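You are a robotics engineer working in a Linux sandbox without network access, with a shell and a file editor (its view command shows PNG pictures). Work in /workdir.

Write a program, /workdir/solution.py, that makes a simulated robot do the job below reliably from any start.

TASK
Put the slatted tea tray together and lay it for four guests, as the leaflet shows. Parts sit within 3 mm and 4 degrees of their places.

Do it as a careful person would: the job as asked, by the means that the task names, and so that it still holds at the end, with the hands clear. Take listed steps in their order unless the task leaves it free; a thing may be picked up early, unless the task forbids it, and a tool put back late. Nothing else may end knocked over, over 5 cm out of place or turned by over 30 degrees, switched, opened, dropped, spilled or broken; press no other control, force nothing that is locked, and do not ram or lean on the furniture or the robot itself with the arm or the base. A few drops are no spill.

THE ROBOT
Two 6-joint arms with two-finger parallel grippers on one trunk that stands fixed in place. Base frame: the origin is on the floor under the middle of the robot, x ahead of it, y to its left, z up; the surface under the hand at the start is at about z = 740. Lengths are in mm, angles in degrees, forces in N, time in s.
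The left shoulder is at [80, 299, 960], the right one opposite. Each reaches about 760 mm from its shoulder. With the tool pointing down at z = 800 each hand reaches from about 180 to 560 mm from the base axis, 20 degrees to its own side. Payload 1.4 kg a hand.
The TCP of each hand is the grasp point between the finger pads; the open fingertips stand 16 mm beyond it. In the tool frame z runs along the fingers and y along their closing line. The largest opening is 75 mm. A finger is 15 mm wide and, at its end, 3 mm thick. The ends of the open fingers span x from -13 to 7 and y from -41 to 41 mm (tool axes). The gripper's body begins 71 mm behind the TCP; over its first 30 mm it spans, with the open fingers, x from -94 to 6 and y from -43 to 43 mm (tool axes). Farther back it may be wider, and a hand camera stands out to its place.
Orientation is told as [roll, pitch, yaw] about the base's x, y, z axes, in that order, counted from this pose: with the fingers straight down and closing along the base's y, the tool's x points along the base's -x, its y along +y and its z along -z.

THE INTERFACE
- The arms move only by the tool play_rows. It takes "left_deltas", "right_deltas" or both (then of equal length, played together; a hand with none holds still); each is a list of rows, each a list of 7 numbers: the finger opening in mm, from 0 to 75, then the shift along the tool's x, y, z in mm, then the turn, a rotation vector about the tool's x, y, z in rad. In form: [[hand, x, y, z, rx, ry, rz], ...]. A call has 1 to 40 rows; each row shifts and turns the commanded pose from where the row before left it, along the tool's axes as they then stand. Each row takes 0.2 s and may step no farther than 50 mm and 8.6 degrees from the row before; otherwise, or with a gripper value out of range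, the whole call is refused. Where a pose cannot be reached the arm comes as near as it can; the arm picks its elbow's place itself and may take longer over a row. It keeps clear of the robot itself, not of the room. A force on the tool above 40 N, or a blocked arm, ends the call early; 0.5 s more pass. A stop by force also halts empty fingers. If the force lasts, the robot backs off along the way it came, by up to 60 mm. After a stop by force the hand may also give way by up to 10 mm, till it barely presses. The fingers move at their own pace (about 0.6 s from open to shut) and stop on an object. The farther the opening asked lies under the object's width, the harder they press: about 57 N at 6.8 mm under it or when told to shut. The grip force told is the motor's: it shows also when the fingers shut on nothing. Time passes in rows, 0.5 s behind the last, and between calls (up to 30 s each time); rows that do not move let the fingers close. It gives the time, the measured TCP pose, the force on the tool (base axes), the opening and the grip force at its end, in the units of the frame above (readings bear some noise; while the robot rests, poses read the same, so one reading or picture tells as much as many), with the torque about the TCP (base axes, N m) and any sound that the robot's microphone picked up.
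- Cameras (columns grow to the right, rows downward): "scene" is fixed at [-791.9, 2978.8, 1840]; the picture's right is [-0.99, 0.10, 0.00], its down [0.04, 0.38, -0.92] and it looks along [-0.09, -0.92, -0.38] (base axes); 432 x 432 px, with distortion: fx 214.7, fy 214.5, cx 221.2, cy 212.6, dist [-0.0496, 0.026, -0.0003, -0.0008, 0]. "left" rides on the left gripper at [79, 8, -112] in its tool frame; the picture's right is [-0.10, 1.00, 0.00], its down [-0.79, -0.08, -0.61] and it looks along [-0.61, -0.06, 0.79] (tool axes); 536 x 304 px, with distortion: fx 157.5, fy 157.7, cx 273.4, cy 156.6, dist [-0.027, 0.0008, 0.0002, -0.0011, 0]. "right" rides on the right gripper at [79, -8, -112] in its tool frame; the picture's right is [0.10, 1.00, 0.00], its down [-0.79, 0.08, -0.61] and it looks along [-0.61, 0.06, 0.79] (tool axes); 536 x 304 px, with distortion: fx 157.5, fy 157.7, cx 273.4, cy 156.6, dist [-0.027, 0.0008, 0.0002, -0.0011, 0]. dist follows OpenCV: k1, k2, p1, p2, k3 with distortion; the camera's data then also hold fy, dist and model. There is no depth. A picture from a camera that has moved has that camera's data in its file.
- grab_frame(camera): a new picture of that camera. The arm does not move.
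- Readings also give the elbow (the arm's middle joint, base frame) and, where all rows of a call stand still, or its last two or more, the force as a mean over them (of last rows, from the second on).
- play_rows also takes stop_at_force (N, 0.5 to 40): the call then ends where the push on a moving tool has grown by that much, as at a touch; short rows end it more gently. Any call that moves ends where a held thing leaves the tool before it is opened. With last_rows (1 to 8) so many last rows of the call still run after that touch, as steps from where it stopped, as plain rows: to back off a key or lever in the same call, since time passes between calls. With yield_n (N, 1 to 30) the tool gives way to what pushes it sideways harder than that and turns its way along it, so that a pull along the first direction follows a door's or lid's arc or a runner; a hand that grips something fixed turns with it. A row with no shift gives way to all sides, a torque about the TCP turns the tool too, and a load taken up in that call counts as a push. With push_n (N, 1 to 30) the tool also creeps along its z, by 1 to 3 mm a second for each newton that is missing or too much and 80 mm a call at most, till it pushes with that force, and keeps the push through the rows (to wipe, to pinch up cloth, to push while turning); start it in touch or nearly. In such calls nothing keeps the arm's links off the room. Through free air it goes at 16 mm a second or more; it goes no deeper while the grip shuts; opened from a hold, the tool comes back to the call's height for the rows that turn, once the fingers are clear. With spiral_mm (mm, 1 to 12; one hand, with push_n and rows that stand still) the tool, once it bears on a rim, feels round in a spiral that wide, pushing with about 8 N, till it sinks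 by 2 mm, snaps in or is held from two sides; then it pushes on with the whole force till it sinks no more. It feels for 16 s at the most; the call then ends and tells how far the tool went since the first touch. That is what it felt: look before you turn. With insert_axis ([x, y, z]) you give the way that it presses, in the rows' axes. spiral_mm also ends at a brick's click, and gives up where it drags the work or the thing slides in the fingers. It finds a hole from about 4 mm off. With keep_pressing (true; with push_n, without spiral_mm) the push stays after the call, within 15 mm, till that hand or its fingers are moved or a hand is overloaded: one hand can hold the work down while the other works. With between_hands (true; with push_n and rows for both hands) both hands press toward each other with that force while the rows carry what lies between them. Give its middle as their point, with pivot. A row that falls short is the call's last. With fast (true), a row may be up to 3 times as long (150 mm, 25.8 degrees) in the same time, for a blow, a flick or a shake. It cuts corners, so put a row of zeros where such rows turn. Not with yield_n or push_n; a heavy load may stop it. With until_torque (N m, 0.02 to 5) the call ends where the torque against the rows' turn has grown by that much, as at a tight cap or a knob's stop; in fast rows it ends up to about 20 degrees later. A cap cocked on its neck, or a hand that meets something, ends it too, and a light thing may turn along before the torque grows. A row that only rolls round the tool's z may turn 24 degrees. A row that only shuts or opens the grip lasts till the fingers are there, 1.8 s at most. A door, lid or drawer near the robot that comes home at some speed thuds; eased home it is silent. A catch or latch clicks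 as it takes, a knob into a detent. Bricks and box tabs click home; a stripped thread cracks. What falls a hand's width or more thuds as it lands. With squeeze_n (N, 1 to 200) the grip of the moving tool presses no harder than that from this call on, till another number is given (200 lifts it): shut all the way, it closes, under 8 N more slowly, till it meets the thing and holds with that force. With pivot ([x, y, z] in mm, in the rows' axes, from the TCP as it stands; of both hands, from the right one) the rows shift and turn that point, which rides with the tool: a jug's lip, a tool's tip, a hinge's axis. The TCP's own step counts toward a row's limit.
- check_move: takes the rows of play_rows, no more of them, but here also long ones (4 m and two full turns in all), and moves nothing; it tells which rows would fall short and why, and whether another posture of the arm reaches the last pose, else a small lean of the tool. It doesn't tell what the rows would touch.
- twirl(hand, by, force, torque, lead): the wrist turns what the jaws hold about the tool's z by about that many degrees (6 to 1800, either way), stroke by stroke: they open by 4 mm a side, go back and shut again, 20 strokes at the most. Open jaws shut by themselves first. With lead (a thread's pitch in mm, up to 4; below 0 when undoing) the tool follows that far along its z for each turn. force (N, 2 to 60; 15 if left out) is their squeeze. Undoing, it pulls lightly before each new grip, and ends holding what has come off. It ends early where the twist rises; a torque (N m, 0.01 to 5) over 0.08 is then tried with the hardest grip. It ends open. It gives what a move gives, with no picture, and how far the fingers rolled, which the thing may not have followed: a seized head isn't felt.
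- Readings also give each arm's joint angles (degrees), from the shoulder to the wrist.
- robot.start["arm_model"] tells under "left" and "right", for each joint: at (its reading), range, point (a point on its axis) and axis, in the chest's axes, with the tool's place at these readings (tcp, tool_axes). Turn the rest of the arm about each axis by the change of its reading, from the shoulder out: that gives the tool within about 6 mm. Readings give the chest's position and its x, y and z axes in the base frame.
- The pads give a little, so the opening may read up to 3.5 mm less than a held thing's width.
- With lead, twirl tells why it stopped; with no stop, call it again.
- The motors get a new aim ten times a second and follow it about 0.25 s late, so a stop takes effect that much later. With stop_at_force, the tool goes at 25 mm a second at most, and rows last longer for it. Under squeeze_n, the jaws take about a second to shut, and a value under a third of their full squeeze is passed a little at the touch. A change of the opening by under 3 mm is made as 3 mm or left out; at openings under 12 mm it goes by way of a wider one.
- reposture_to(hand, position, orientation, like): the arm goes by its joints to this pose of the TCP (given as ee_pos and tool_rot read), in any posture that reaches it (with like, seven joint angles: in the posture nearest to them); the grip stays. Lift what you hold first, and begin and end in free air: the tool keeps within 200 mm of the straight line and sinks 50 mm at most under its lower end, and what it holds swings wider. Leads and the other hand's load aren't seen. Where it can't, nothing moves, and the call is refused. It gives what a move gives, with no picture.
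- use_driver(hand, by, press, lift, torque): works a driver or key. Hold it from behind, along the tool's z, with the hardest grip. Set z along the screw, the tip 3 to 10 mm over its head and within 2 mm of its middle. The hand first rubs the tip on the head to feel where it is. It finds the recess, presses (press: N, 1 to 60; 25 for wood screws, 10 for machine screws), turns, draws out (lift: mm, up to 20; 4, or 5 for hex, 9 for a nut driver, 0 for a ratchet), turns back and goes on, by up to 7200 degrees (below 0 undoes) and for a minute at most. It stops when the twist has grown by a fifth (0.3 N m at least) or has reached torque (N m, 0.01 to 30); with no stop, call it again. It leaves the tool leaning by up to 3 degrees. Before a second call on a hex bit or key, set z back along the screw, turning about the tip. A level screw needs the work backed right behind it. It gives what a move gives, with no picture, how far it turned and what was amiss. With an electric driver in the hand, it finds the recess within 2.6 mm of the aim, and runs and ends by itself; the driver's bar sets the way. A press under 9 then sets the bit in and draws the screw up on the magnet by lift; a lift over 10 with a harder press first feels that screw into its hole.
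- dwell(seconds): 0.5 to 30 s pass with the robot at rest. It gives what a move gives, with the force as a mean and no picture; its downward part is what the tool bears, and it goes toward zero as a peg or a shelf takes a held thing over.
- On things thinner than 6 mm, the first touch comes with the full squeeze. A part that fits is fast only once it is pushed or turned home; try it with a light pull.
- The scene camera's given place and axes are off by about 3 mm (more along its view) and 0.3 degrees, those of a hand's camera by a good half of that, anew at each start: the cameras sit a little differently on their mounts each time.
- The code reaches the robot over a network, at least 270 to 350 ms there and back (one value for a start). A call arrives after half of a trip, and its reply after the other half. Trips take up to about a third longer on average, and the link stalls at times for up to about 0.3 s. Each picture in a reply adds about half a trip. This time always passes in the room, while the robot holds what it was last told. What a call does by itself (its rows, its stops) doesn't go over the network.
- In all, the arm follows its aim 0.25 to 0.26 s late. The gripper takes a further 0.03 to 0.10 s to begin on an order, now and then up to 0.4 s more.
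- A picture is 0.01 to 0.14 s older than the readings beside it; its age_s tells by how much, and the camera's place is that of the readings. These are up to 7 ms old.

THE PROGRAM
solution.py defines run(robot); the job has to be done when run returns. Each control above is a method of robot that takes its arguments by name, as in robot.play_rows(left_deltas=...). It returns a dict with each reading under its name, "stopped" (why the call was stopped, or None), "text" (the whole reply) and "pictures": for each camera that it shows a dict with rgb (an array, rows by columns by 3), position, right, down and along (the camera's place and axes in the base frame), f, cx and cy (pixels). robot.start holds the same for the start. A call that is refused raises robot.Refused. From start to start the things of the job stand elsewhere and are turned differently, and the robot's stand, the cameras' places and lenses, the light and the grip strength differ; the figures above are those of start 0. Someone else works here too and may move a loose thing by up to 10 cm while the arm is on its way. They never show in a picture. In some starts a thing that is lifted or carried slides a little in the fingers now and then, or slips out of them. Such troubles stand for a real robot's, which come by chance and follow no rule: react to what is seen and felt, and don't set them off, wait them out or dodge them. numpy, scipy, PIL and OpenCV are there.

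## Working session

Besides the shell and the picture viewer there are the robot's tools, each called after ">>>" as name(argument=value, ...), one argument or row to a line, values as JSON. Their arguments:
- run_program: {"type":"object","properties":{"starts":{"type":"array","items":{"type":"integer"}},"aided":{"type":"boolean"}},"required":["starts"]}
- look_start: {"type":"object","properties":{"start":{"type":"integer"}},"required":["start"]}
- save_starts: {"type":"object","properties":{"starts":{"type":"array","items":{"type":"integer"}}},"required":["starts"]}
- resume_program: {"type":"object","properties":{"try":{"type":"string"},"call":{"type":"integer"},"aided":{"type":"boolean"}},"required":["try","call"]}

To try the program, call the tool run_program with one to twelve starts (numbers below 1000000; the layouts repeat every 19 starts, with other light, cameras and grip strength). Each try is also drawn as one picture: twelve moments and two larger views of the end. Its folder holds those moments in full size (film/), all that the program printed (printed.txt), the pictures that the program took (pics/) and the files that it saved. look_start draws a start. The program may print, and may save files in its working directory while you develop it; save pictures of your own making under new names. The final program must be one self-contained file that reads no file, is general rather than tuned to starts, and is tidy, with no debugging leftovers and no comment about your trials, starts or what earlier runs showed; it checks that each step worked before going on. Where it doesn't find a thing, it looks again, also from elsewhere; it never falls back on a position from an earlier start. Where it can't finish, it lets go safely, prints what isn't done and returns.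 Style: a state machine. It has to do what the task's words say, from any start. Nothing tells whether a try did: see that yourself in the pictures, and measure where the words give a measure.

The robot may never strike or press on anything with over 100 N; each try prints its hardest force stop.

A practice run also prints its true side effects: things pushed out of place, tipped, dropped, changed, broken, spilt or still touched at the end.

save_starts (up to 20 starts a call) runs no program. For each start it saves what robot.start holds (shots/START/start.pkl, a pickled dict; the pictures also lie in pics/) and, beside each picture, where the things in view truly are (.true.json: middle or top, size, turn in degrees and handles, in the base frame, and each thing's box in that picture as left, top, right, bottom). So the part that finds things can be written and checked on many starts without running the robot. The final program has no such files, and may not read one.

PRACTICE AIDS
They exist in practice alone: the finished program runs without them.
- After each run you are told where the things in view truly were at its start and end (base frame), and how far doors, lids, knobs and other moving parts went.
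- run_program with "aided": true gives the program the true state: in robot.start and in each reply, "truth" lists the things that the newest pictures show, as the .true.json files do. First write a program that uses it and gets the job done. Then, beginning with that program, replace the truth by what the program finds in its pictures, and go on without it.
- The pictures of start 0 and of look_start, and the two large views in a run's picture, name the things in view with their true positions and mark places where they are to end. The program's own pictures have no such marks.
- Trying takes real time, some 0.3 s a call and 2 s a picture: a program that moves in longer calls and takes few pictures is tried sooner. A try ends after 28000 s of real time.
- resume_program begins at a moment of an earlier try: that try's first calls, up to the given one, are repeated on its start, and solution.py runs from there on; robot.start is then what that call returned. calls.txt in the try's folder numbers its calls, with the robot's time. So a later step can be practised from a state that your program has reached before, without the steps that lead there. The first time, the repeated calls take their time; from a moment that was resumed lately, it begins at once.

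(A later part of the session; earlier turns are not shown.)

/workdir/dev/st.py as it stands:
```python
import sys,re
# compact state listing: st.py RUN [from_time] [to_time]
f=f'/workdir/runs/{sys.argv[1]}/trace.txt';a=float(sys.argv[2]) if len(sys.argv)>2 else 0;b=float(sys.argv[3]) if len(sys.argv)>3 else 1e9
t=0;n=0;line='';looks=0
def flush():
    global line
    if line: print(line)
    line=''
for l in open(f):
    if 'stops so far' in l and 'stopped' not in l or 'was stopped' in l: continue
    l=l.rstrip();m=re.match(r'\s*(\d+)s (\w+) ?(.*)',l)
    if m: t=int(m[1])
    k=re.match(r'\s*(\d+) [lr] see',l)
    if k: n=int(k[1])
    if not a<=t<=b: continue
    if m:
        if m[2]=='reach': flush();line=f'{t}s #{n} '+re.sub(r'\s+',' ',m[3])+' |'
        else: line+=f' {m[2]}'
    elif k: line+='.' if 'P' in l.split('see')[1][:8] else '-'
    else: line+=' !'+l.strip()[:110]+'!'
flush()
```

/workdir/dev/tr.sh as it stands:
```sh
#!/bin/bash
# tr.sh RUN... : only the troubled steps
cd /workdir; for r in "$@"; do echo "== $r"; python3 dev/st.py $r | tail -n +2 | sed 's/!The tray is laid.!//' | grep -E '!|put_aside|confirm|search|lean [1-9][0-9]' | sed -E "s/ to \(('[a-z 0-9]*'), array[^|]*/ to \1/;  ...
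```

>>> run_program(
  starts=[112,113,114,115,116,117,118,125,127,146,144,123],
  aided=true,
)

```text
start 112: the program ran to its end; ended at 1004 s after 665 calls; force stops 0; side effects: none; picture: runs/028_start112/film.png
truly, at the start (base frame, mm): drip pan middle [328.0, 581.0, 752.0], turned -3.0 degrees; slat middle [216.0, 45.0, 746.0], turned 3.0 degrees; slat middle [289.0, 88.0, 746.0], turned 178.0 degrees; slat middle [360.0, 77.0, 746.0], turned -3.0 degrees; slat middle [415.0, 99.0, 746.0], turned 0.0 degrees; slat middle [470.0, 87.0, 746.0], turned 5.0 degrees; slat middle [692.0, 61.0, 746.0], turned -153.0 degrees; clay teapot middle [436.0, 765.0, 768.0], turned -37.0 degrees; clay teapot lid middle [299.0, 806.0, 754.0], turned -168.0 degrees; tea pitcher middle [511.0, -106.0, 773.0], turned -67.0 degrees; tea sieve middle [292.0, -172.0, 753.0], turned -107.0 degrees; tasting cup middle [521.0, 572.0, 756.0], turned 141.0 degrees; tasting cup middle [530.0, 467.0, 756.0], turned 114.0 degrees; tasting cup middle [453.0, 448.0, 756.0], turned -110.0 degrees; tasting cup middle [470.0, 284.0, 756.0], turned -88.0 degrees; tea tray frame middle [320.0, 350.0, 764.0], turned -90.0 degrees
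truly, at the end (base frame, mm): drip pan middle [319.0, 351.0, 760.0], turned 90.0 degrees; slat middle [320.0, 291.0, 782.0], turned 90.0 degrees; slat middle [319.0, 450.0, 782.0], turned -90.0 degrees; slat middle [319.0, 411.0, 782.0], turned 90.0 degrees; slat middle [320.0, 331.0, 782.0], turned 90.0 degrees; slat middle [320.0, 371.0, 782.0], turned 90.0 degrees; slat middle [321.0, 251.0, 782.0], turned -90.0 degrees; clay teapot middle [356.0, 410.0, 816.0], turned -90.0 degrees; clay teapot lid middle [356.0, 411.0, 851.0], turned 150.0 degrees; tea pitcher middle [355.0, 290.0, 821.0], turned 90.0 degrees; tea sieve middle [355.0, 290.0, 853.0], turned -156.0 degrees; tasting cup middle [273.0, 257.0, 804.0], turned 112.0 degrees; tasting cup middle [273.0, 442.0, 804.0], turned 55.0 degrees; tasting cup middle [273.0, 380.0, 804.0], turned -8.0 degrees; tasting cup middle [273.0, 319.0, 804.0], turned -16.0 degrees; tea tray frame middle [320.0, 350.0, 764.0], turned -90.0 degrees
SUMMARY troubles 0 states 156 [] undone []

start 113: the program ran to its end; ended at 2839 s after 1806 calls; force stops 9, the hardest at 40 N; side effects: none; picture: runs/028_start113/film.png
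truly, at the start (base frame, mm): drip pan middle [438.0, 601.0, 752.0], turned 178.0 degrees; slat middle [316.0, 18.0, 746.0], turned 4.0 degrees; slat middle [387.0, 71.0, 746.0], turned -2.0 degrees; slat middle [451.0, 67.0, 746.0], turned 12.0 degrees; slat middle [521.0, 86.0, 746.0], turned -1.0 degrees; slat middle [601.0, 156.0, 746.0], turned -2.0 degrees; slat middle [681.0, 2.0, 746.0], turned -20.0 degrees; clay teapot middle [432.0, 872.0, 768.0], turned 176.0 degrees; clay teapot lid middle [401.0, 767.0, 754.0], turned 119.0 degrees; tea pitcher middle [373.0, -137.0, 773.0], turned -28.0 degrees; tea sieve middle [495.0, -146.0, 753.0], turned -13.0 degrees; tasting cup middle [671.0, 670.0, 756.0], turned -177.0 degrees; tasting cup middle [571.0, 397.0, 756.0], turned -86.0 degrees; tasting cup middle [573.0, 472.0, 756.0], turned 21.0 degrees; tea tray frame middle [420.0, 350.0, 764.0], turned -90.0 degrees
truly, at the end (base frame, mm): drip pan middle [420.0, 348.0, 760.0], turned -90.0 degrees; slat middle [420.0, 449.0, 782.0], turned 90.0 degrees; slat middle [421.0, 289.0, 782.0], turned 90.0 degrees; slat middle [419.0, 250.0, 782.0], turned -90.0 degrees; clay teapot middle [456.0, 408.0, 816.0], turned -90.0 degrees; tea pitcher middle [454.0, 289.0, 821.0], turned 91.0 degrees; tasting cup middle [351.0, 119.0, 756.0], turned -83.0 degrees; tea tray frame middle [420.0, 349.0, 764.0], turned -90.0 degrees; jasmine middle [475.0, -690.0, 758.0], turned -65.0 degrees; oolong middle [405.0, -775.0, 758.0], turned -90.0 degrees
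SUMMARY troubles 60 states 455 [('slat 2', 2), ('lid', 2), ('cup 1', 2), ('cup 3', 2)] undone ['cup 4']

start 114: the program ran to its end; ended at 1044 s after 678 calls; force stops 0; side effects: none; picture: runs/028_start114/film.png
truly, at the start (base frame, mm): drip pan middle [419.0, 589.0, 752.0], turned 2.0 degrees; slat middle [314.0, 63.0, 746.0], turned 3.0 degrees; slat middle [388.0, 90.0, 746.0], turned -7.0 degrees; slat middle [459.0, 75.0, 746.0], turned -7.0 degrees; slat middle [515.0, 99.0, 746.0], turned 0.0 degrees; slat middle [571.0, 60.0, 746.0], turned -4.0 degrees; slat middle [737.0, 167.0, 746.0], turned 94.0 degrees; clay teapot middle [436.0, 734.0, 768.0], turned -87.0 degrees; clay teapot lid middle [361.0, 767.0, 754.0], turned -117.0 degrees; tea pitcher middle [465.0, -101.0, 773.0], turned 40.0 degrees; tea sieve middle [374.0, -110.0, 753.0], turned -77.0 degrees; tasting cup middle [554.0, 397.0, 756.0], turned 27.0 degrees; tasting cup middle [596.0, 541.0, 756.0], turned -177.0 degrees; tasting cup middle [591.0, 239.0, 756.0], turned 106.0 degrees; tasting cup middle [649.0, 24.0, 756.0], turned -145.0 degrees; tea tray frame middle [420.0, 350.0, 764.0], turned -90.0 degrees
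truly, at the end (base frame, mm): drip pan middle [419.0, 349.0, 760.0], turned 90.0 degrees; slat middle [421.0, 411.0, 782.0], turned 90.0 degrees; slat middle [420.0, 450.0, 782.0], turned 90.0 degrees; slat middle [420.0, 370.0, 782.0], turned 90.0 degrees; slat middle [420.0, 331.0, 782.0], turned 90.0 degrees; slat middle [421.0, 291.0, 782.0], turned -90.0 degrees; slat middle [421.0, 251.0, 782.0], turned 90.0 degrees; clay teapot middle [456.0, 410.0, 816.0], turned -90.0 degrees; clay teapot lid middle [456.0, 410.0, 851.0], turned -167.0 degrees; tea pitcher middle [454.0, 289.0, 821.0], turned 90.0 degrees; tea sieve middle [454.0, 289.0, 853.0], turned -26.0 degrees; tasting cup middle [373.0, 443.0, 804.0], turned 7.0 degrees; tasting cup middle [374.0, 319.0, 804.0], turned 131.0 degrees; tasting cup middle [373.0, 382.0, 804.0], turned -45.0 degrees; tasting cup middle [374.0, 258.0, 804.0], turned 84.0 degrees; tea tray frame middle [420.0, 350.0, 764.0], turned -90.0 degrees
SUMMARY troubles 1 states 165 [('cup 3', 2)] undone []

start 115: the program ran to its end; ended at 973 s after 617 calls; force stops 0; side effects: none; picture: runs/028_start115/film.png
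truly, at the start (base frame, mm): drip pan middle [339.0, 600.0, 752.0], turned -2.0 degrees; slat middle [231.0, 61.0, 746.0], turned -6.0 degrees; slat middle [298.0, 110.0, 746.0], turned -1.0 degrees; slat middle [352.0, 71.0, 746.0], turned 5.0 degrees; slat middle [413.0, 79.0, 746.0], turned -2.0 degrees; slat middle [464.0, 75.0, 746.0], turned 0.0 degrees; slat middle [522.0, 92.0, 746.0], turned 175.0 degrees; clay teapot middle [318.0, 859.0, 768.0], turned -161.0 degrees; clay teapot lid middle [448.0, 744.0, 754.0], turned 41.0 degrees; tea pitcher middle [545.0, -111.0, 773.0], turned -35.0 degrees; tea sieve middle [330.0, -109.0, 753.0], turned 169.0 degrees; tasting cup middle [505.0, 387.0, 756.0], turned 121.0 degrees; tasting cup middle [515.0, 544.0, 756.0], turned 67.0 degrees; tasting cup middle [487.0, 309.0, 756.0], turned -19.0 degrees; tasting cup middle [497.0, 227.0, 756.0], turned 38.0 degrees; tea tray frame middle [320.0, 350.0, 764.0], turned -90.0 degrees
truly, at the end (base frame, mm): drip pan middle [320.0, 350.0, 760.0], turned 90.0 degrees; slat middle [320.0, 250.0, 782.0], turned 90.0 degrees; slat middle [320.0, 410.0, 782.0], turned 90.0 degrees; slat middle [319.0, 450.0, 782.0], turned 90.0 degrees; slat middle [320.0, 369.0, 782.0], turned 90.0 degrees; slat middle [319.0, 330.0, 782.0], turned 90.0 degrees; slat middle [320.0, 290.0, 782.0], turned 90.0 degrees; clay teapot middle [356.0, 408.0, 816.0], turned -90.0 degrees; clay teapot lid middle [356.0, 409.0, 851.0], turned 28.0 degrees; tea pitcher middle [355.0, 289.0, 821.0], turned 91.0 degrees; tea sieve middle [356.0, 290.0, 853.0], turned -60.0 degrees; tasting cup middle [273.0, 443.0, 804.0], turned 100.0 degrees; tasting cup middle [274.0, 256.0, 804.0],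 turned -175.0 degrees; tasting cup middle [272.0, 380.0, 804.0], turned 40.0 degrees; tasting cup middle [273.0, 319.0, 804.0], turned 117.0 degrees; tea tray frame middle [320.0, 350.0, 764.0], turned -90.0 degrees
SUMMARY troubles 0 states 147 [] undone []

start 116: the program ran to its end; ended at 1217 s after 800 calls; force stops 0; side effects: none; picture: runs/028_start116/film.png
truly, at the start (base frame, mm): drip pan middle [357.0, 591.0, 752.0], turned 5.0 degrees; slat middle [243.0, 313.0, 746.0], turned 3.0 degrees; slat middle [292.0, 78.0, 746.0], turned -15.0 degrees; slat middle [402.0, 83.0, 746.0], turned -6.0 degrees; slat middle [462.0, 94.0, 746.0], turned 1.0 degrees; slat middle [526.0, 107.0, 746.0], turned -6.0 degrees; slat middle [583.0, 84.0, 746.0], turned 1.0 degrees; clay teapot middle [462.0, 853.0, 768.0], turned -55.0 degrees; clay teapot lid middle [547.0, 677.0, 754.0], turned -93.0 degrees; tea pitcher middle [472.0, -67.0, 773.0], turned -78.0 degrees; tea sieve middle [312.0, -89.0, 753.0], turned 176.0 degrees; tasting cup middle [565.0, 609.0, 756.0], turned -2.0 degrees; tasting cup middle [571.0, 290.0, 756.0], turned 39.0 degrees; tasting cup middle [559.0, 412.0, 756.0], turned -119.0 degrees; tasting cup middle [647.0, 12.0, 756.0], turned 113.0 degrees; tea tray frame middle [370.0, 350.0, 764.0], turned -90.0 degrees
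truly, at the end (base frame, mm): drip pan middle [370.0, 351.0, 760.0], turned 90.0 degrees; slat middle [369.0, 251.0, 782.0], turned 90.0 degrees; slat middle [370.0, 450.0, 782.0], turned 90.0 degrees; slat middle [369.0, 411.0, 782.0], turned 90.0 degrees; slat middle [370.0, 371.0, 782.0], turned 90.0 degrees; slat middle [371.0, 330.0, 782.0], turned 90.0 degrees; slat middle [369.0, 291.0, 782.0], turned 90.0 degrees; clay teapot middle [405.0, 410.0, 816.0], turned -90.0 degrees; clay teapot lid middle [404.0, 411.0, 851.0], turned 117.0 degrees; tea pitcher middle [404.0, 291.0, 821.0], turned 90.0 degrees; tea sieve middle [404.0, 291.0, 853.0], turned 175.0 degrees; tasting cup middle [322.0, 322.0, 804.0], turned -64.0 degrees; tasting cup middle [322.0, 382.0, 804.0], turned -142.0 degrees; tasting cup middle [323.0, 444.0, 804.0], turned -161.0 degrees; tasting cup middle [324.0, 258.0, 804.0], turned -30.0 degrees; tea tray frame middle [370.0, 350.0, 764.0], turned -90.0 degrees
SUMMARY troubles 1 states 178 [('pitcher', 2)] undone []

start 117: the program ran to its end; ended at 1899 s after 1228 calls; force stops 0; side effects: none; picture: runs/028_start117/film.png
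truly, at the start (base frame, mm): drip pan middle [644.0, 195.0, 752.0], turned -52.0 degrees; slat middle [209.0, -121.0, 746.0], turned -52.0 degrees; slat middle [236.0, -198.0, 746.0], turned -44.0 degrees; slat middle [342.0, -176.0, 746.0], turned -47.0 degrees; slat middle [354.0, -240.0, 746.0], turned -49.0 degrees; slat middle [423.0, -276.0, 746.0], turned -47.0 degrees; slat middle [465.0, -411.0, 746.0], turned 32.0 degrees; clay teapot middle [802.0, 307.0, 768.0], turned 14.0 degrees; clay teapot lid middle [694.0, 362.0, 754.0], turned 7.0 degrees; tea pitcher middle [413.0, -466.0, 773.0], turned -47.0 degrees; tea sieve middle [253.0, -379.0, 753.0], turned 44.0 degrees; tasting cup middle [699.0, 1.0, 756.0], turned 34.0 degrees; tasting cup middle [635.0, -73.0, 756.0], turned -37.0 degrees; tasting cup middle [593.0, -151.0, 756.0], turned -35.0 degrees; tasting cup middle [531.0, -193.0, 756.0], turned -120.0 degrees; tea tray frame middle [474.0, 21.0, 764.0], turned -135.0 degrees
truly, at the end (base frame, mm): drip pan middle [477.0, 23.0, 760.0], turned 44.0 degrees; slat middle [404.0, -48.0, 782.0], turned -135.0 degrees; slat middle [546.0, 91.0, 782.0], turned 45.0 degrees; slat middle [518.0, 64.0, 782.0], turned 45.0 degrees; slat middle [490.0, 36.0, 782.0], turned 45.0 degrees; slat middle [460.0, 8.0, 782.0], turned -135.0 degrees; slat middle [433.0, -20.0, 782.0], turned 45.0 degrees; clay teapot middle [540.0, 38.0, 816.0], turned -137.0 degrees; clay teapot lid middle [540.0, 39.0, 851.0], turned -14.0 degrees; tea pitcher middle [457.0, -43.0, 821.0], turned 42.0 degrees; tea sieve middle [457.0, -43.0, 853.0], turned 136.0 degrees; tasting cup middle [376.0, -11.0, 804.0], turned 106.0 degrees; tasting cup middle [419.0,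 34.0, 804.0], turned -162.0 degrees; tasting cup middle [463.0, 76.0, 804.0], turned 20.0 degrees; tasting cup middle [507.0, 121.0, 804.0], turned 45.0 degrees
SUMMARY troubles 2 states 240 [('drip pan', 2), ('slat 1', 2), ('slat 5', 2), ('teapot', 2), ('cup 2', 2)] undone []

start 118: the program ran to its end; ended at 1029 s after 658 calls; force stops 0; side effects: none; picture: runs/028_start118/film.png
truly, at the start (base frame, mm): drip pan middle [326.0, 629.0, 752.0], turned 0.0 degrees; slat middle [240.0, 166.0, 746.0], turned 2.0 degrees; slat middle [295.0, 149.0, 746.0], turned 1.0 degrees; slat middle [357.0, 135.0, 746.0], turned -6.0 degrees; slat middle [415.0, 149.0, 746.0], turned 0.0 degrees; slat middle [479.0, 146.0, 746.0], turned 2.0 degrees; slat middle [609.0, 63.0, 746.0], turned 3.0 degrees; clay teapot middle [509.0, 823.0, 768.0], turned 29.0 degrees; clay teapot lid middle [235.0, 908.0, 754.0], turned 101.0 degrees; tea pitcher middle [478.0, 0.0, 773.0], turned -39.0 degrees; tea sieve middle [365.0, -100.0, 753.0], turned 68.0 degrees; tasting cup middle [512.0, 690.0, 756.0], turned 54.0 degrees; tasting cup middle [466.0, 481.0, 756.0], turned -119.0 degrees; tasting cup middle [460.0, 365.0, 756.0], turned -89.0 degrees; tasting cup middle [469.0, 283.0, 756.0], turned -87.0 degrees; tea tray frame middle [320.0, 400.0, 764.0], turned -90.0 degrees
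truly, at the end (base frame, mm): drip pan middle [320.0, 399.0, 760.0], turned 89.0 degrees; slat middle [321.0, 341.0, 782.0], turned 90.0 degrees; slat middle [320.0, 500.0, 782.0], turned 90.0 degrees; slat middle [319.0, 420.0, 782.0], turned 90.0 degrees; slat middle [320.0, 460.0, 782.0], turned 90.0 degrees; slat middle [321.0, 380.0, 782.0], turned 90.0 degrees; slat middle [320.0, 301.0, 782.0], turned 90.0 degrees; clay teapot middle [356.0, 458.0, 816.0], turned -90.0 degrees; clay teapot lid middle [355.0, 460.0, 851.0], turned 95.0 degrees; tea pitcher middle [354.0, 340.0, 821.0], turned 90.0 degrees; tea sieve middle [354.0, 340.0, 853.0], turned -132.0 degrees; tasting cup middle [275.0, 308.0, 804.0], turned 73.0 degrees; tasting cup middle [273.0, 431.0, 804.0], turned -48.0 degrees; tasting cup middle [274.0, 370.0, 804.0], turned -119.0 degrees; tasting cup middle [273.0, 492.0, 804.0], turned -118.0 degrees; tea tray frame middle [320.0, 400.0, 764.0], turned -90.0 degrees
SUMMARY troubles 1 states 155 [] undone []

start 125: the program ran to its end; ended at 784 s after 507 calls; force stops 0; side effects: none; picture: runs/028_start125/film.png
truly, at the start (base frame, mm): drip pan middle [361.0, -9.0, 752.0], turned 1.0 degrees; slat middle [233.0, -534.0, 746.0], turned -1.0 degrees; slat middle [299.0, -519.0, 746.0], turned 2.0 degrees; slat middle [359.0, -507.0, 746.0], turned -5.0 degrees; slat middle [414.0, -531.0, 746.0], turned -1.0 degrees; slat middle [470.0, -535.0, 746.0], turned 5.0 degrees; slat middle [544.0, -501.0, 746.0], turned -4.0 degrees; clay teapot middle [456.0, 217.0, 768.0], turned -73.0 degrees; clay teapot lid middle [298.0, 162.0, 754.0], turned -74.0 degrees; tea pitcher middle [401.0, -684.0,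 773.0], turned 139.0 degrees; tea sieve middle [302.0, -736.0, 753.0], turned -25.0 degrees; tasting cup middle [529.0, -97.0, 756.0], turned 149.0 degrees; tasting cup middle [473.0, -281.0, 756.0], turned 136.0 degrees; tasting cup middle [517.0, -362.0, 756.0], turned -6.0 degrees; tea tray frame middle [320.0, -250.0, 764.0], turned -90.0 degrees; leaflet middle [683.0, -258.0, 873.0], turned -91.0 degrees
truly, at the end (base frame, mm): drip pan middle [320.0, -251.0, 760.0], turned 90.0 degrees; slat middle [320.0, -270.0, 782.0], turned 90.0 degrees; slat middle [321.0, -151.0, 782.0], turned 90.0 degrees; slat middle [321.0, -191.0, 782.0], turned 90.0 degrees; slat middle [319.0, -231.0, 782.0], turned 90.0 degrees; slat middle [321.0, -310.0, 782.0], turned 90.0 degrees; slat middle [321.0, -350.0, 782.0], turned 90.0 degrees; clay teapot middle [354.0, -191.0, 816.0], turned -90.0 degrees; tea pitcher middle [354.0, -310.0, 821.0], turned 90.0 degrees; tea sieve middle [355.0, -309.0, 853.0], turned 105.0 degrees; tasting cup middle [273.0, -344.0, 804.0], turned -83.0 degrees; tasting cup middle [273.0, -281.0, 804.0], turned -58.0 degrees; tasting cup middle [274.0, -220.0, 804.0], turned -164.0 degrees; tasting cup middle [272.0, -158.0, 804.0], turned -15.0 degrees; tea tray frame middle [320.0, -250.0, 764.0], turned -90.0 degrees
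SUMMARY troubles 0 states 132 [('teapot', 2)] undone []

start 127: the program ran to its end; ended at 934 s after 620 calls; force stops 0; side effects: none; picture: runs/028_start127/film.png
truly, at the start (base frame, mm): drip pan middle [328.0, 12.0, 752.0], turned -3.0 degrees; slat middle [220.0, -518.0, 746.0], turned -6.0 degrees; slat middle [288.0, -524.0, 746.0], turned -4.0 degrees; slat middle [348.0, -491.0, 746.0], turned -2.0 degrees; slat middle [409.0, -482.0, 746.0], turned 9.0 degrees; slat middle [492.0, -503.0, 746.0], turned -10.0 degrees; slat middle [602.0, -597.0, 746.0], turned 5.0 degrees; clay teapot middle [505.0, 196.0, 768.0], turned -100.0 degrees; clay teapot lid middle [242.0, 150.0, 754.0], turned 149.0 degrees; tea pitcher middle [392.0, -652.0, 773.0], turned -101.0 degrees; tea sieve middle [343.0, -745.0, 753.0], turned -56.0 degrees; tasting cup middle [491.0, -167.0, 756.0], turned -80.0 degrees; tasting cup middle [540.0, -31.0, 756.0], turned -86.0 degrees; tasting cup middle [505.0, -373.0, 756.0], turned -15.0 degrees; tasting cup middle [483.0, -260.0, 756.0], turned 31.0 degrees; tea tray frame middle [320.0, -250.0, 764.0], turned -90.0 degrees
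truly, at the end (base frame, mm): drip pan middle [321.0, -249.0, 760.0], turned 90.0 degrees; slat middle [320.0, -149.0, 782.0], turned 90.0 degrees; slat middle [321.0, -189.0, 782.0], turned 90.0 degrees; slat middle [319.0, -229.0, 782.0], turned 90.0 degrees; slat middle [320.0, -270.0, 782.0], turned 90.0 degrees; slat middle [319.0, -309.0, 782.0], turned 90.0 degrees; slat middle [320.0, -349.0, 782.0], turned 90.0 degrees; clay teapot middle [355.0, -190.0, 816.0], turned -90.0 degrees; clay teapot lid middle [355.0, -189.0, 851.0], turned 110.0 degrees; tea pitcher middle [355.0, -311.0, 821.0], turned 89.0 degrees; tea sieve middle [355.0, -310.0, 853.0], turned 24.0 degrees; tasting cup middle [273.0, -218.0, 804.0], turned -79.0 degrees; tasting cup middle [272.0, -344.0, 804.0], turned -36.0 degrees; tasting cup middle [273.0, -281.0, 804.0], turned 102.0 degrees; tea tray frame middle [320.0, -250.0, 764.0], turned -90.0 degrees
SUMMARY troubles 0 states 151 [('teapot', 2)] undone []

start 146: the program ran to its end; ended at 1075 s after 721 calls; force stops 0; side effects: none; picture: runs/028_start146/film.png
truly, at the start (base frame, mm): drip pan middle [328.0, 12.0, 752.0], turned -3.0 degrees; slat middle [220.0, -518.0, 746.0], turned -6.0 degrees; slat middle [288.0, -524.0, 746.0], turned -4.0 degrees; slat middle [348.0, -491.0, 746.0], turned -2.0 degrees; slat middle [409.0, -482.0, 746.0], turned 9.0 degrees; slat middle [492.0, -503.0, 746.0], turned -10.0 degrees; slat middle [602.0, -597.0, 746.0], turned 5.0 degrees; clay teapot middle [505.0, 196.0, 768.0], turned -100.0 degrees; clay teapot lid middle [242.0, 150.0, 754.0], turned 149.0 degrees; tea pitcher middle [392.0, -652.0, 773.0], turned -101.0 degrees; tea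 sieve middle [343.0, -745.0, 753.0], turned -56.0 degrees; tasting cup middle [491.0, -167.0, 756.0], turned -80.0 degrees; tasting cup middle [540.0, -31.0, 756.0], turned -86.0 degrees; tasting cup middle [505.0, -373.0, 756.0], turned -15.0 degrees; tasting cup middle [483.0, -260.0, 756.0], turned 31.0 degrees; tea tray frame middle [320.0, -250.0, 764.0], turned -90.0 degrees
truly, at the end (base frame, mm): drip pan middle [321.0, -249.0, 760.0], turned 90.0 degrees; slat middle [319.0, -149.0, 782.0], turned 90.0 degrees; slat middle [320.0, -189.0, 782.0], turned 90.0 degrees; slat middle [319.0, -229.0, 782.0], turned 90.0 degrees; slat middle [321.0, -269.0, 782.0], turned 90.0 degrees; slat middle [321.0, -309.0, 782.0], turned 90.0 degrees; slat middle [320.0, -349.0, 782.0], turned 90.0 degrees; clay teapot middle [355.0, -191.0, 816.0], turned -90.0 degrees; clay teapot lid middle [354.0, -190.0, 851.0], turned 92.0 degrees; tea pitcher middle [355.0, -310.0, 821.0], turned 91.0 degrees; tea sieve middle [355.0, -309.0, 853.0], turned -174.0 degrees; tasting cup middle [273.0, -219.0, 804.0], turned -78.0 degrees; tasting cup middle [274.0, -342.0, 804.0], turned -35.0 degrees; tasting cup middle [272.0, -281.0, 804.0], turned 103.0 degrees; tea tray frame middle [320.0, -250.0, 764.0], turned -90.0 degrees
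SUMMARY troubles 1 states 154 [('teapot', 2)] undone []

start 144: the program ran to its end; ended at 951 s after 652 calls; force stops 0; side effects: none; picture: runs/028_start144/film.png
truly, at the start (base frame, mm): drip pan middle [361.0, -9.0, 752.0], turned 1.0 degrees; slat middle [233.0, -534.0, 746.0], turned -1.0 degrees; slat middle [299.0, -519.0, 746.0], turned 2.0 degrees; slat middle [359.0, -507.0, 746.0], turned -5.0 degrees; slat middle [414.0, -531.0, 746.0], turned -1.0 degrees; slat middle [470.0, -535.0, 746.0], turned 5.0 degrees; slat middle [544.0, -501.0, 746.0], turned -4.0 degrees; clay teapot middle [456.0, 217.0, 768.0], turned -73.0 degrees; clay teapot lid middle [298.0, 162.0, 754.0], turned -74.0 degrees; tea pitcher middle [401.0, -684.0, 773.0], turned 139.0 degrees; tea sieve middle [302.0, -736.0, 753.0], turned -25.0 degrees; tasting cup middle [529.0, -97.0, 756.0], turned 149.0 degrees; tasting cup middle [473.0, -281.0, 756.0], turned 136.0 degrees; tasting cup middle [517.0, -362.0, 756.0], turned -6.0 degrees; tea tray frame middle [320.0, -250.0, 764.0], turned -90.0 degrees
truly, at the end (base frame, mm): drip pan middle [319.0, -249.0, 760.0], turned 90.0 degrees; slat middle [321.0, -270.0, 782.0], turned 90.0 degrees; slat middle [321.0, -150.0, 782.0], turned 90.0 degrees; slat middle [320.0, -190.0, 782.0], turned 90.0 degrees; slat middle [320.0, -230.0, 782.0], turned 90.0 degrees; slat middle [320.0, -309.0, 782.0], turned 90.0 degrees; slat middle [321.0, -349.0, 782.0], turned 90.0 degrees; clay teapot middle [354.0, -191.0, 816.0], turned -90.0 degrees; tea pitcher middle [355.0, -309.0, 821.0], turned 92.0 degrees; tea sieve middle [357.0, -310.0, 853.0], turned -84.0 degrees; tasting cup middle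 [272.0, -343.0, 804.0], turned -83.0 degrees; tasting cup middle [272.0, -281.0, 804.0], turned -68.0 degrees; tasting cup middle [272.0, -157.0, 804.0], turned 156.0 degrees; tasting cup middle [274.0, -219.0, 804.0], turned 25.0 degrees; tea tray frame middle [320.0, -250.0, 764.0], turned -90.0 degrees
SUMMARY troubles 0 states 136 [] undone []

start 123: the program ran to its end; ended at 1175 s after 757 calls; force stops 0; side effects: none; picture: runs/028_start123/film.png
truly, at the start (base frame, mm): drip pan middle [416.0, 614.0, 752.0], turned -5.0 degrees; slat middle [332.0, 116.0, 746.0], turned -9.0 degrees; slat middle [394.0, 86.0, 746.0], turned 1.0 degrees; slat middle [449.0, 118.0, 746.0], turned -4.0 degrees; slat middle [512.0, 88.0, 746.0], turned 5.0 degrees; slat middle [571.0, 105.0, 746.0], turned -2.0 degrees; slat middle [654.0, 59.0, 746.0], turned -10.0 degrees; clay teapot middle [535.0, 779.0, 768.0], turned 47.0 degrees; clay teapot lid middle [369.0, 786.0, 754.0], turned 151.0 degrees; tea pitcher middle [382.0, -199.0, 773.0], turned -89.0 degrees; tea sieve middle [354.0, -56.0, 753.0], turned 117.0 degrees; tasting cup middle [618.0, 531.0, 756.0], turned 151.0 degrees; tasting cup middle [556.0, 438.0, 756.0], turned -106.0 degrees; tasting cup middle [665.0, 318.0, 756.0], turned -96.0 degrees; tasting cup middle [590.0, 350.0, 756.0], turned -89.0 degrees; tea tray frame middle [420.0, 350.0, 764.0], turned -90.0 degrees
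truly, at the end (base frame, mm): drip pan middle [422.0, 352.0, 760.0], turned 90.0 degrees; slat middle [419.0, 450.0, 782.0], turned 90.0 degrees; slat middle [420.0, 371.0, 782.0], turned 90.0 degrees; slat middle [420.0, 411.0, 782.0], turned 90.0 degrees; slat middle [421.0, 331.0, 782.0], turned 90.0 degrees; slat middle [421.0, 291.0, 782.0], turned -90.0 degrees; slat middle [421.0, 251.0, 782.0], turned 90.0 degrees; clay teapot middle [456.0, 411.0, 816.0], turned -90.0 degrees; clay teapot lid middle [457.0, 411.0, 851.0], turned 149.0 degrees; tea pitcher middle [454.0, 290.0, 821.0], turned 90.0 degrees; tea sieve middle [453.0, 289.0, 853.0], turned 36.0 degrees; tasting cup middle [375.0, 258.0, 804.0], turned 171.0 degrees; tasting cup middle [373.0, 382.0, 804.0], turned -146.0 degrees; tasting cup middle [373.0, 321.0, 804.0], turned -146.0 degrees; tasting cup middle [373.0, 443.0, 804.0], turned 71.0 degrees; tea tray frame middle [420.0, 350.0, 764.0], turned -90.0 degrees
SUMMARY troubles 2 states 164 [] undone []
```

```bash
cd /workdir; ls src dev; wc -l src/*.py; dev/tr.sh 028_start113 | head -150
```

```text
dev:
ba.py
base.py
col.py
crop.py
crops.py
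cut.py
errs.py
ex1.py
ex2.py
ex3.py
ex4.py
exlib.py
fall.py
fall2.py
fin.py
flex.py
fr.py
gfit.py
held.py
kfit.py
kin.py
leaf.py
leaf2.py
lib.py
mapv.py
mount.py
moves.py
off.py
old_solution.py
ortho.py
pin.py
plan.py
poses.py
replay.py
res.py
runlib.py
selfv.py
sh.py
slips.py
st.py
stack.py
sub.py
sync.py
t1.py
t2.py
t3.py
t4.py
t5.py
tomo.py
top.py
tr.sh
vis0.py

src:
a_geometry.py
b_shapes.py
c_vision.py
d_arm.py
e_world.py
f_planner.py
g_job.py
z_dev.py
zz_drop.txt
   100 src/a_geometry.py
   329 src/b_shapes.py
   242 src/c_vision.py
   218 src/d_arm.py
   522 src/e_world.py
   343 src/f_planner.py
   426 src/g_job.py
    69 src/z_dev.py
  2249 total
== 028_start113
154s #95 slat 2 left fam 0 at [369 85 740. ] lean 0 tilt 0 to 'slat 2'|. grasp. !grasp: the slat is not where it was! recover.
1230s #851 cup 2 left fam 0 at [528 313 739] lean 0 tilt 0 to 'cup 2'|. grasp..... carry. !the force on the tool passed its limit at ! !['stopped (left hand): the force on the tool passed its limit at 40 N (the readings are from after th! recover !['stopped (left hand): the force on the tool passed its limit at 40 N (the reading
1328s #918 cup 3 left fam 0 at [539 496 739] lean 1 tilt 10 to 'cup 3'| !the force on the tool passed its limit at ! recover !['stopped (left hand): the force on the tool passed its limit at 40 N (the readings are from after th!.
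1340s #922 cup 3 left fam 0 at [555 500. 739] lean 1 tilt 10 to 'cup 3'|. grasp !the force on the tool passed its limit at ! recover.
1353s #928 lid left fam 0 at [431 426 837] lean 5 tilt 5 to 'lid'|. grasp.. !grasp: the lid is not where it was! recover.
1373s #938 cup 3 left fam 0 at [545. 496 739] lean 1 tilt 10 to 'cup 3'| !the force on the tool passed its limit at ! recover-
1445s #987 cup 3 left fam 0 at [543 495 739] lean 1 tilt 20 to 'cup 3'|. grasp.. !grasp: the cup is not where it was! recover.
1461s #996 cup 3 left fam 0 at [543 495 739] lean 1 tilt 20 to 'cup 3'|. grasp.. !grasp: the cup is not where it was! recover.
1474s #1005 cup 3 left fam 0 at [543 495 739] lean 1 tilt 10 to 'cup 3'|. grasp...... !grasp: the fingers closed to 0 mm on the cup! recover.
1646s #1130 cup 3 left fam 0 at [345 334 789] lean 0 tilt 10 to 'cup 3'|. grasp........ carry.. set_down....... check.. confirm-
1718s #1183 cup 4 left fam 0 at [630 696 740. ] lean 0 tilt 58 to 'table'|. grasp.- !grasp: the cup is not where it was! recover- search-----
1746s #1202 cup 4 left fam 0 at [627 697 740. ] lean 0 tilt 58 to 'table'|. grasp.. !grasp: the cup is not where it was! recover.
1766s #1211 cup 4 left fam 1 at [630. 700 739] lean 0 tilt 58 to 'table'|. grasp.. !grasp: the cup is not where it was! recover-
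1784s #1220 cup 4 left fam 1 at [630 700 739] lean 0 tilt 58 to 'table'|. grasp.. !grasp: the cup is not where it was! recover-
1802s #1229 cup 4 left fam 1 at [630 701. 739] lean 0 tilt 54 to 'table'|. grasp.. !grasp: the cup is not where it was! recover.
1818s #1238 cup 4 left fam 1 at [640 708 739] lean 0 tilt 61 to 'table'|. grasp.. !grasp: the cup is not where it was! recover-
1838s #1247 cup 4 left fam 1 at [634 704 739] lean 0 tilt 61 to 'table'|. grasp.. !grasp: the cup is not where it was! recover-
1856s #1256 cup 4 left fam 0 at [633 703 739] lean 0 tilt 61 to 'table'|. grasp.. !grasp: the cup is not where it was! recover-
1874s #1265 cup 4 left fam 0 at [633 702 739] lean 0 tilt 61 to 'table'|. grasp.. !grasp: the cup is not where it was! recover-
1892s #1274 cup 4 left fam 1 at [633. 702 739] lean 0 tilt 58 to 'table'|. grasp.. !grasp: the cup is not where it was! recover.
1914s #1285 cup 4 left fam 1 at [635 705 739] lean 0 tilt 61 to 'table'|. grasp.. !grasp: the cup is not where it was! recover.
1934s #1294 cup 4 left fam 1 at [634 704 739] lean 0 tilt 61 to 'table'|. grasp.. !grasp: the cup is not where it was! recover.
1951s #1303 cup 4 left fam 0 at [633 703 739] lean 0 tilt 61 to 'table'|. grasp.. !grasp: the cup is not where it was! recover.
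1967s #1312 cup 4 left fam 0 at [634 703 739] lean 0 tilt 61 to 'table'|. grasp.. !grasp: the cup is not where it was! recover.
1984s #1321 cup 4 left fam 0 at [634 703 739] lean 0 tilt 58 to 'table'|. grasp.. !grasp: the cup is not where it was! recover.
1999s #1330 cup 4 left fam 0 at [634 703 739] lean 0 tilt 58 to 'table'|. grasp.. !grasp: the cup is not where it was! recover.
2014s #1339 cup 4 left fam 1 at [634. 703. 739] lean 1 tilt 54 to 'table'|. grasp.. !grasp: the cup is not where it was! recover- search-----
2046s #1358 cup 4 left fam 0 at [631 699. 740. ] lean 0 tilt 58 to 'table'|. grasp.. !grasp: the cup is not where it was! recover.
2065s #1367 cup 4 left fam 1 at [632 702 740. ] lean 0 tilt 58 to 'table'|. grasp.. !grasp: the cup is not where it was! recover.
2079s #1376 cup 4 left fam 1 at [633 703 739] lean 0 tilt 61 to 'table'|. grasp.. !grasp: the cup is not where it was! recover.
2095s #1385 cup 4 left fam 0 at [634 703 739] lean 0 tilt 61 to 'table'|. grasp.. !grasp: the cup is not where it was! recover.
2110s #1394 cup 4 left fam 0 at [634 703 739] lean 0 tilt 58 to 'table'|. grasp.. !grasp: the cup is not where it was! recover.
2125s #1403 cup 4 left fam 1 at [634 703 739] lean 0 tilt 54 to 'table'|. grasp.. !grasp: the cup is not where it was! recover.
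2141s #1412 cup 4 left fam 1 at [646 711 739] lean 0 tilt 61 to 'table'| !the force on the tool passed its limit at ! recover !['stopped (left hand): the force on the tool passed its limit at 40 N (the readings are from after t!.
2214s #1461 cup 4 left fam 0 at [414 612 740. ] lean 0 tilt 0 to 'cup 4'|. grasp........ carry.. set_down.. put_aside carry.. set_aside.. check---- search-----
2317s #1525 cup 4 left fam 7 at [365. 125 751] lean 58 tilt 4 to None |. grasp.. !grasp: the cup is not where it was! recover.
2340s #1534 cup 4 left fam 8 at [363 125 752] lean 58 tilt 4 to None |. grasp.. !grasp: the cup is not where it was! recover.
2357s #1544 cup 4 left fam 7 at [363 125 752] lean 58 tilt 13 to None |. grasp.. !grasp: the cup is not where it was! recover.
2373s #1553 cup 4 left fam 8 at [363 125 752] lean 58 tilt 13 to None |. grasp.. !grasp: the cup is not where it was! recover.
2390s #1563 cup 4 left fam 7 at [363 125 752] lean 58 tilt 22 to None |. grasp.. !grasp: the cup is not where it was! recover.
2406s #1572 cup 4 left fam 8 at [363 125 752. ] lean 58 tilt 22 to None |. grasp.. !grasp: the cup is not where it was! recover.
2430s #1582 cup 4 right fam 7 at [363 125 751] lean 58 tilt 22 to None |. grasp... carry. put_aside carry.. set_aside.. check..
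2478s #1608 cup 4 left fam 0 at [334 133. 740. ] lean 0 tilt 0 to 'cup 4'|. grasp.. !grasp: the cup is not where it was! recover.
2498s #1618 cup 4 left fam 0 at [334 133. 740. ] lean 0 tilt 0 to 'cup 4'|. grasp.. !grasp: the cup is not where it was! recover.
2514s #1627 cup 4 left fam 0 at [334 132 740] lean 0 tilt 0 to 'cup 4'|. grasp.. !grasp: the cup is not where it was! recover.
2529s #1636 cup 4 left fam 0 at [334 132 740] lean 0 tilt 0 to 'cup 4'|. grasp.. !grasp: the cup is not where it was! recover.
2544s #1645 cup 4 left fam 0 at [334 132 740] lean 0 tilt 0 to 'cup 4'|. grasp.. !grasp: the cup is not where it was! recover.
2559s #1654 cup 4 left fam 0 at [334 133. 740] lean 0 tilt 0 to 'cup 4'|. grasp.. !grasp: the cup is not where it was! recover.
2575s #1663 cup 4 left fam 0 at [334 133 740] lean 0 tilt 0 to 'cup 4'|. grasp.. !grasp: the cup is not where it was! recover.
2590s #1672 cup 4 left fam 0 at [334 133. 740] lean 0 tilt 0 to 'cup 4'|. grasp.. !grasp: the cup is not where it was! recover.
2606s #1681 cup 4 left fam 0 at [334 132 740] lean 0 tilt 0 to 'cup 4'|. grasp.. !grasp: the cup is not where it was! recover.
2621s #1690 cup 4 left fam 0 at [334 132 740] lean 0 tilt 0 to 'cup 4'|. grasp.. !grasp: the cup is not where it was! recover.
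2636s #1699 cup 4 left fam 0 at [334 132 740] lean 0 tilt 0 to 'cup 4'|. grasp.. !grasp: the cup is not where it was! recover.
2651s #1708 cup 4 left fam 0 at [334 132 740] lean 0 tilt 0 to 'cup 4'|. grasp.. !grasp: the cup is not where it was! recover.
2666s #1717 cup 4 left fam 0 at [334 132 740] lean 0 tilt 0 to 'cup 4'|. grasp.. !grasp: the cup is not where it was! recover.
2687s #1726 cup 4 left fam 0 at [334 132 740] lean 0 tilt 0 to 'cup 4'|. grasp.. !grasp: the cup is not where it was! recover.
2709s #1735 cup 4 left fam 0 at [334 132 740] lean 0 tilt 10 to 'cup 4'|. grasp.. !grasp: the cup is not where it was! recover.
2731s #1744 cup 4 left fam 0 at [334 132 740] lean 0 tilt 10 to 'cup 4'|. grasp.. !grasp: the cup is not where it was! recover.
2747s #1753 cup 4 left fam 0 at [334 132 740] lean 0 tilt 10 to 'cup 4'|. grasp.. !grasp: the cup is not where it was! recover.
2762s #1762 cup 4 left fam 0 at [334 132 740] lean 0 tilt 10 to 'cup 4'|. grasp.. !grasp: the cup is not where it was! recover.
2777s #1771 cup 4 left fam 0 at [334 132 740] lean 0 tilt 10 to 'cup 4'|. grasp.. !grasp: the cup is not where it was! recover.
2793s #1780 cup 4 left fam 0 at [334 132 740] lean 0 tilt 10 to 'cup 4'|. grasp.. !grasp: the cup is not where it was! recover.
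2808s #1789 cup 4 left fam 0 at [334 132 740] lean 0 tilt 10 to 'cup 4'|. grasp.. !grasp: the cup is not where it was! recover.
2823s #1798 cup 4 left fam 0 at [334 132 740] lean 0 tilt 10 to 'cup 4'|. grasp.. !grasp: the cup is not where it was! give_up finish !Not done: cup 4! 
```

```bash
cd /workdir/dev; python3 fin.py 028; python3 fin.py 027
```

```text
028_start112 rip pan 1.4 slat 1.4 teapot 1.4 lid 1.4 pitcher 0.0 sieve 0.0 cup 1.0
028_start113 no inspect
028_start114 rip pan 1.4 slat 1.4 teapot 1.4 lid 1.0 pitcher 1.4 sieve 1.4 cup 1.4
028_start115 rip pan 0.0 slat 1.0 teapot 1.4 lid 1.4 pitcher 1.0/1 sieve 1.0 cup 1.4
028_start116 rip pan 1.0 slat 1.4 teapot 1.0 lid 1.4 pitcher 1.4 sieve 1.4 cup 3.2!!
028_start117 rip pan 2.2/1 slat 1.7 teapot 1.8/2 lid 2.3 pitcher 2.2/3 sieve 2.2 cup 1.3
028_start118 rip pan 1.0/1 slat 1.4 teapot 1.4 lid 0.0 pitcher 1.0 sieve 1.0 cup 2.2
028_start123 rip pan 2.8!! slat 1.4 teapot 2.2 lid 2.2 pitcher 1.0 sieve 2.2 cup 2.2
028_start125 rip pan 1.0 slat 1.4 teapot 1.0 lid 1.0 pitcher 1.0 sieve 1.0 cup 1.4
028_start127 rip pan 1.4 slat 1.4 teapot 1.0 lid 1.0 pitcher 1.0/1 sieve 0.0 cup 1.4
028_start144 rip pan 1.4 slat 1.4 teapot 1.0 lid 0.0 pitcher 1.0/2 sieve 2.0 cup 1.0
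028_start146 rip pan 1.4 slat 1.4 teapot 0.0 lid 1.0 pitcher 0.0/1 sieve 1.0 cup 1.4
027_start100 rip pan 1.4 slat 1.4 teapot 1.4/1 lid 2.2 pitcher 1.0 sieve 1.4 cup 2.0
027_start101 rip pan 2.0 slat 1.0 teapot 1.0 lid 2.2 pitcher 1.4/1 sieve 2.0 cup 2.2
027_start102 rip pan 1.0 slat 1.4 teapot 0.0 lid 1.0 pitcher 1.4/1 sieve 2.0 cup 1.4
027_start103 rip pan 1.4 slat 1.4 teapot 1.0 lid 1.4 pitcher 2.0/1 sieve 1.4 cup 1.0
027_start104 rip pan 2.0 slat 1.0 teapot 1.0 lid 0.0 pitcher 1.0/1 sieve 1.0 cup 2.2
027_start105 rip pan 1.0 slat 1.0 teapot 1.4/1 lid 1.0 pitcher 0.0/1 sieve 0.0 cup 1.4
027_start106 rip pan 0.0 slat 1.0 teapot 2.0 lid 2.2 pitcher 1.0/2 sieve 1.4 cup 1.4
027_start107 rip pan 2.2 slat 1.4 teapot 1.0 lid 1.4 pitcher 1.0 sieve 1.4 cup 1.0
027_start108 rip pan 1.0 slat 1.4 teapot 1.4 lid 1.0 pitcher 1.0/1 sieve 0.0 cup 2.2
027_start109 rip pan 1.0 slat 1.4 teapot 1.0 lid 1.0 pitcher 1.0/1 sieve 1.0 cup 2.0
027_start110 rip pan 0.0 slat 1.4 teapot 0.0 lid 0.0 pitcher 1.4/1 sieve 1.4 cup 1.0
027_start111 rip pan 1.0 slat 1.0 teapot 0.0 lid 1.4 pitcher 1.4 sieve 1.4 cup 1.4
```

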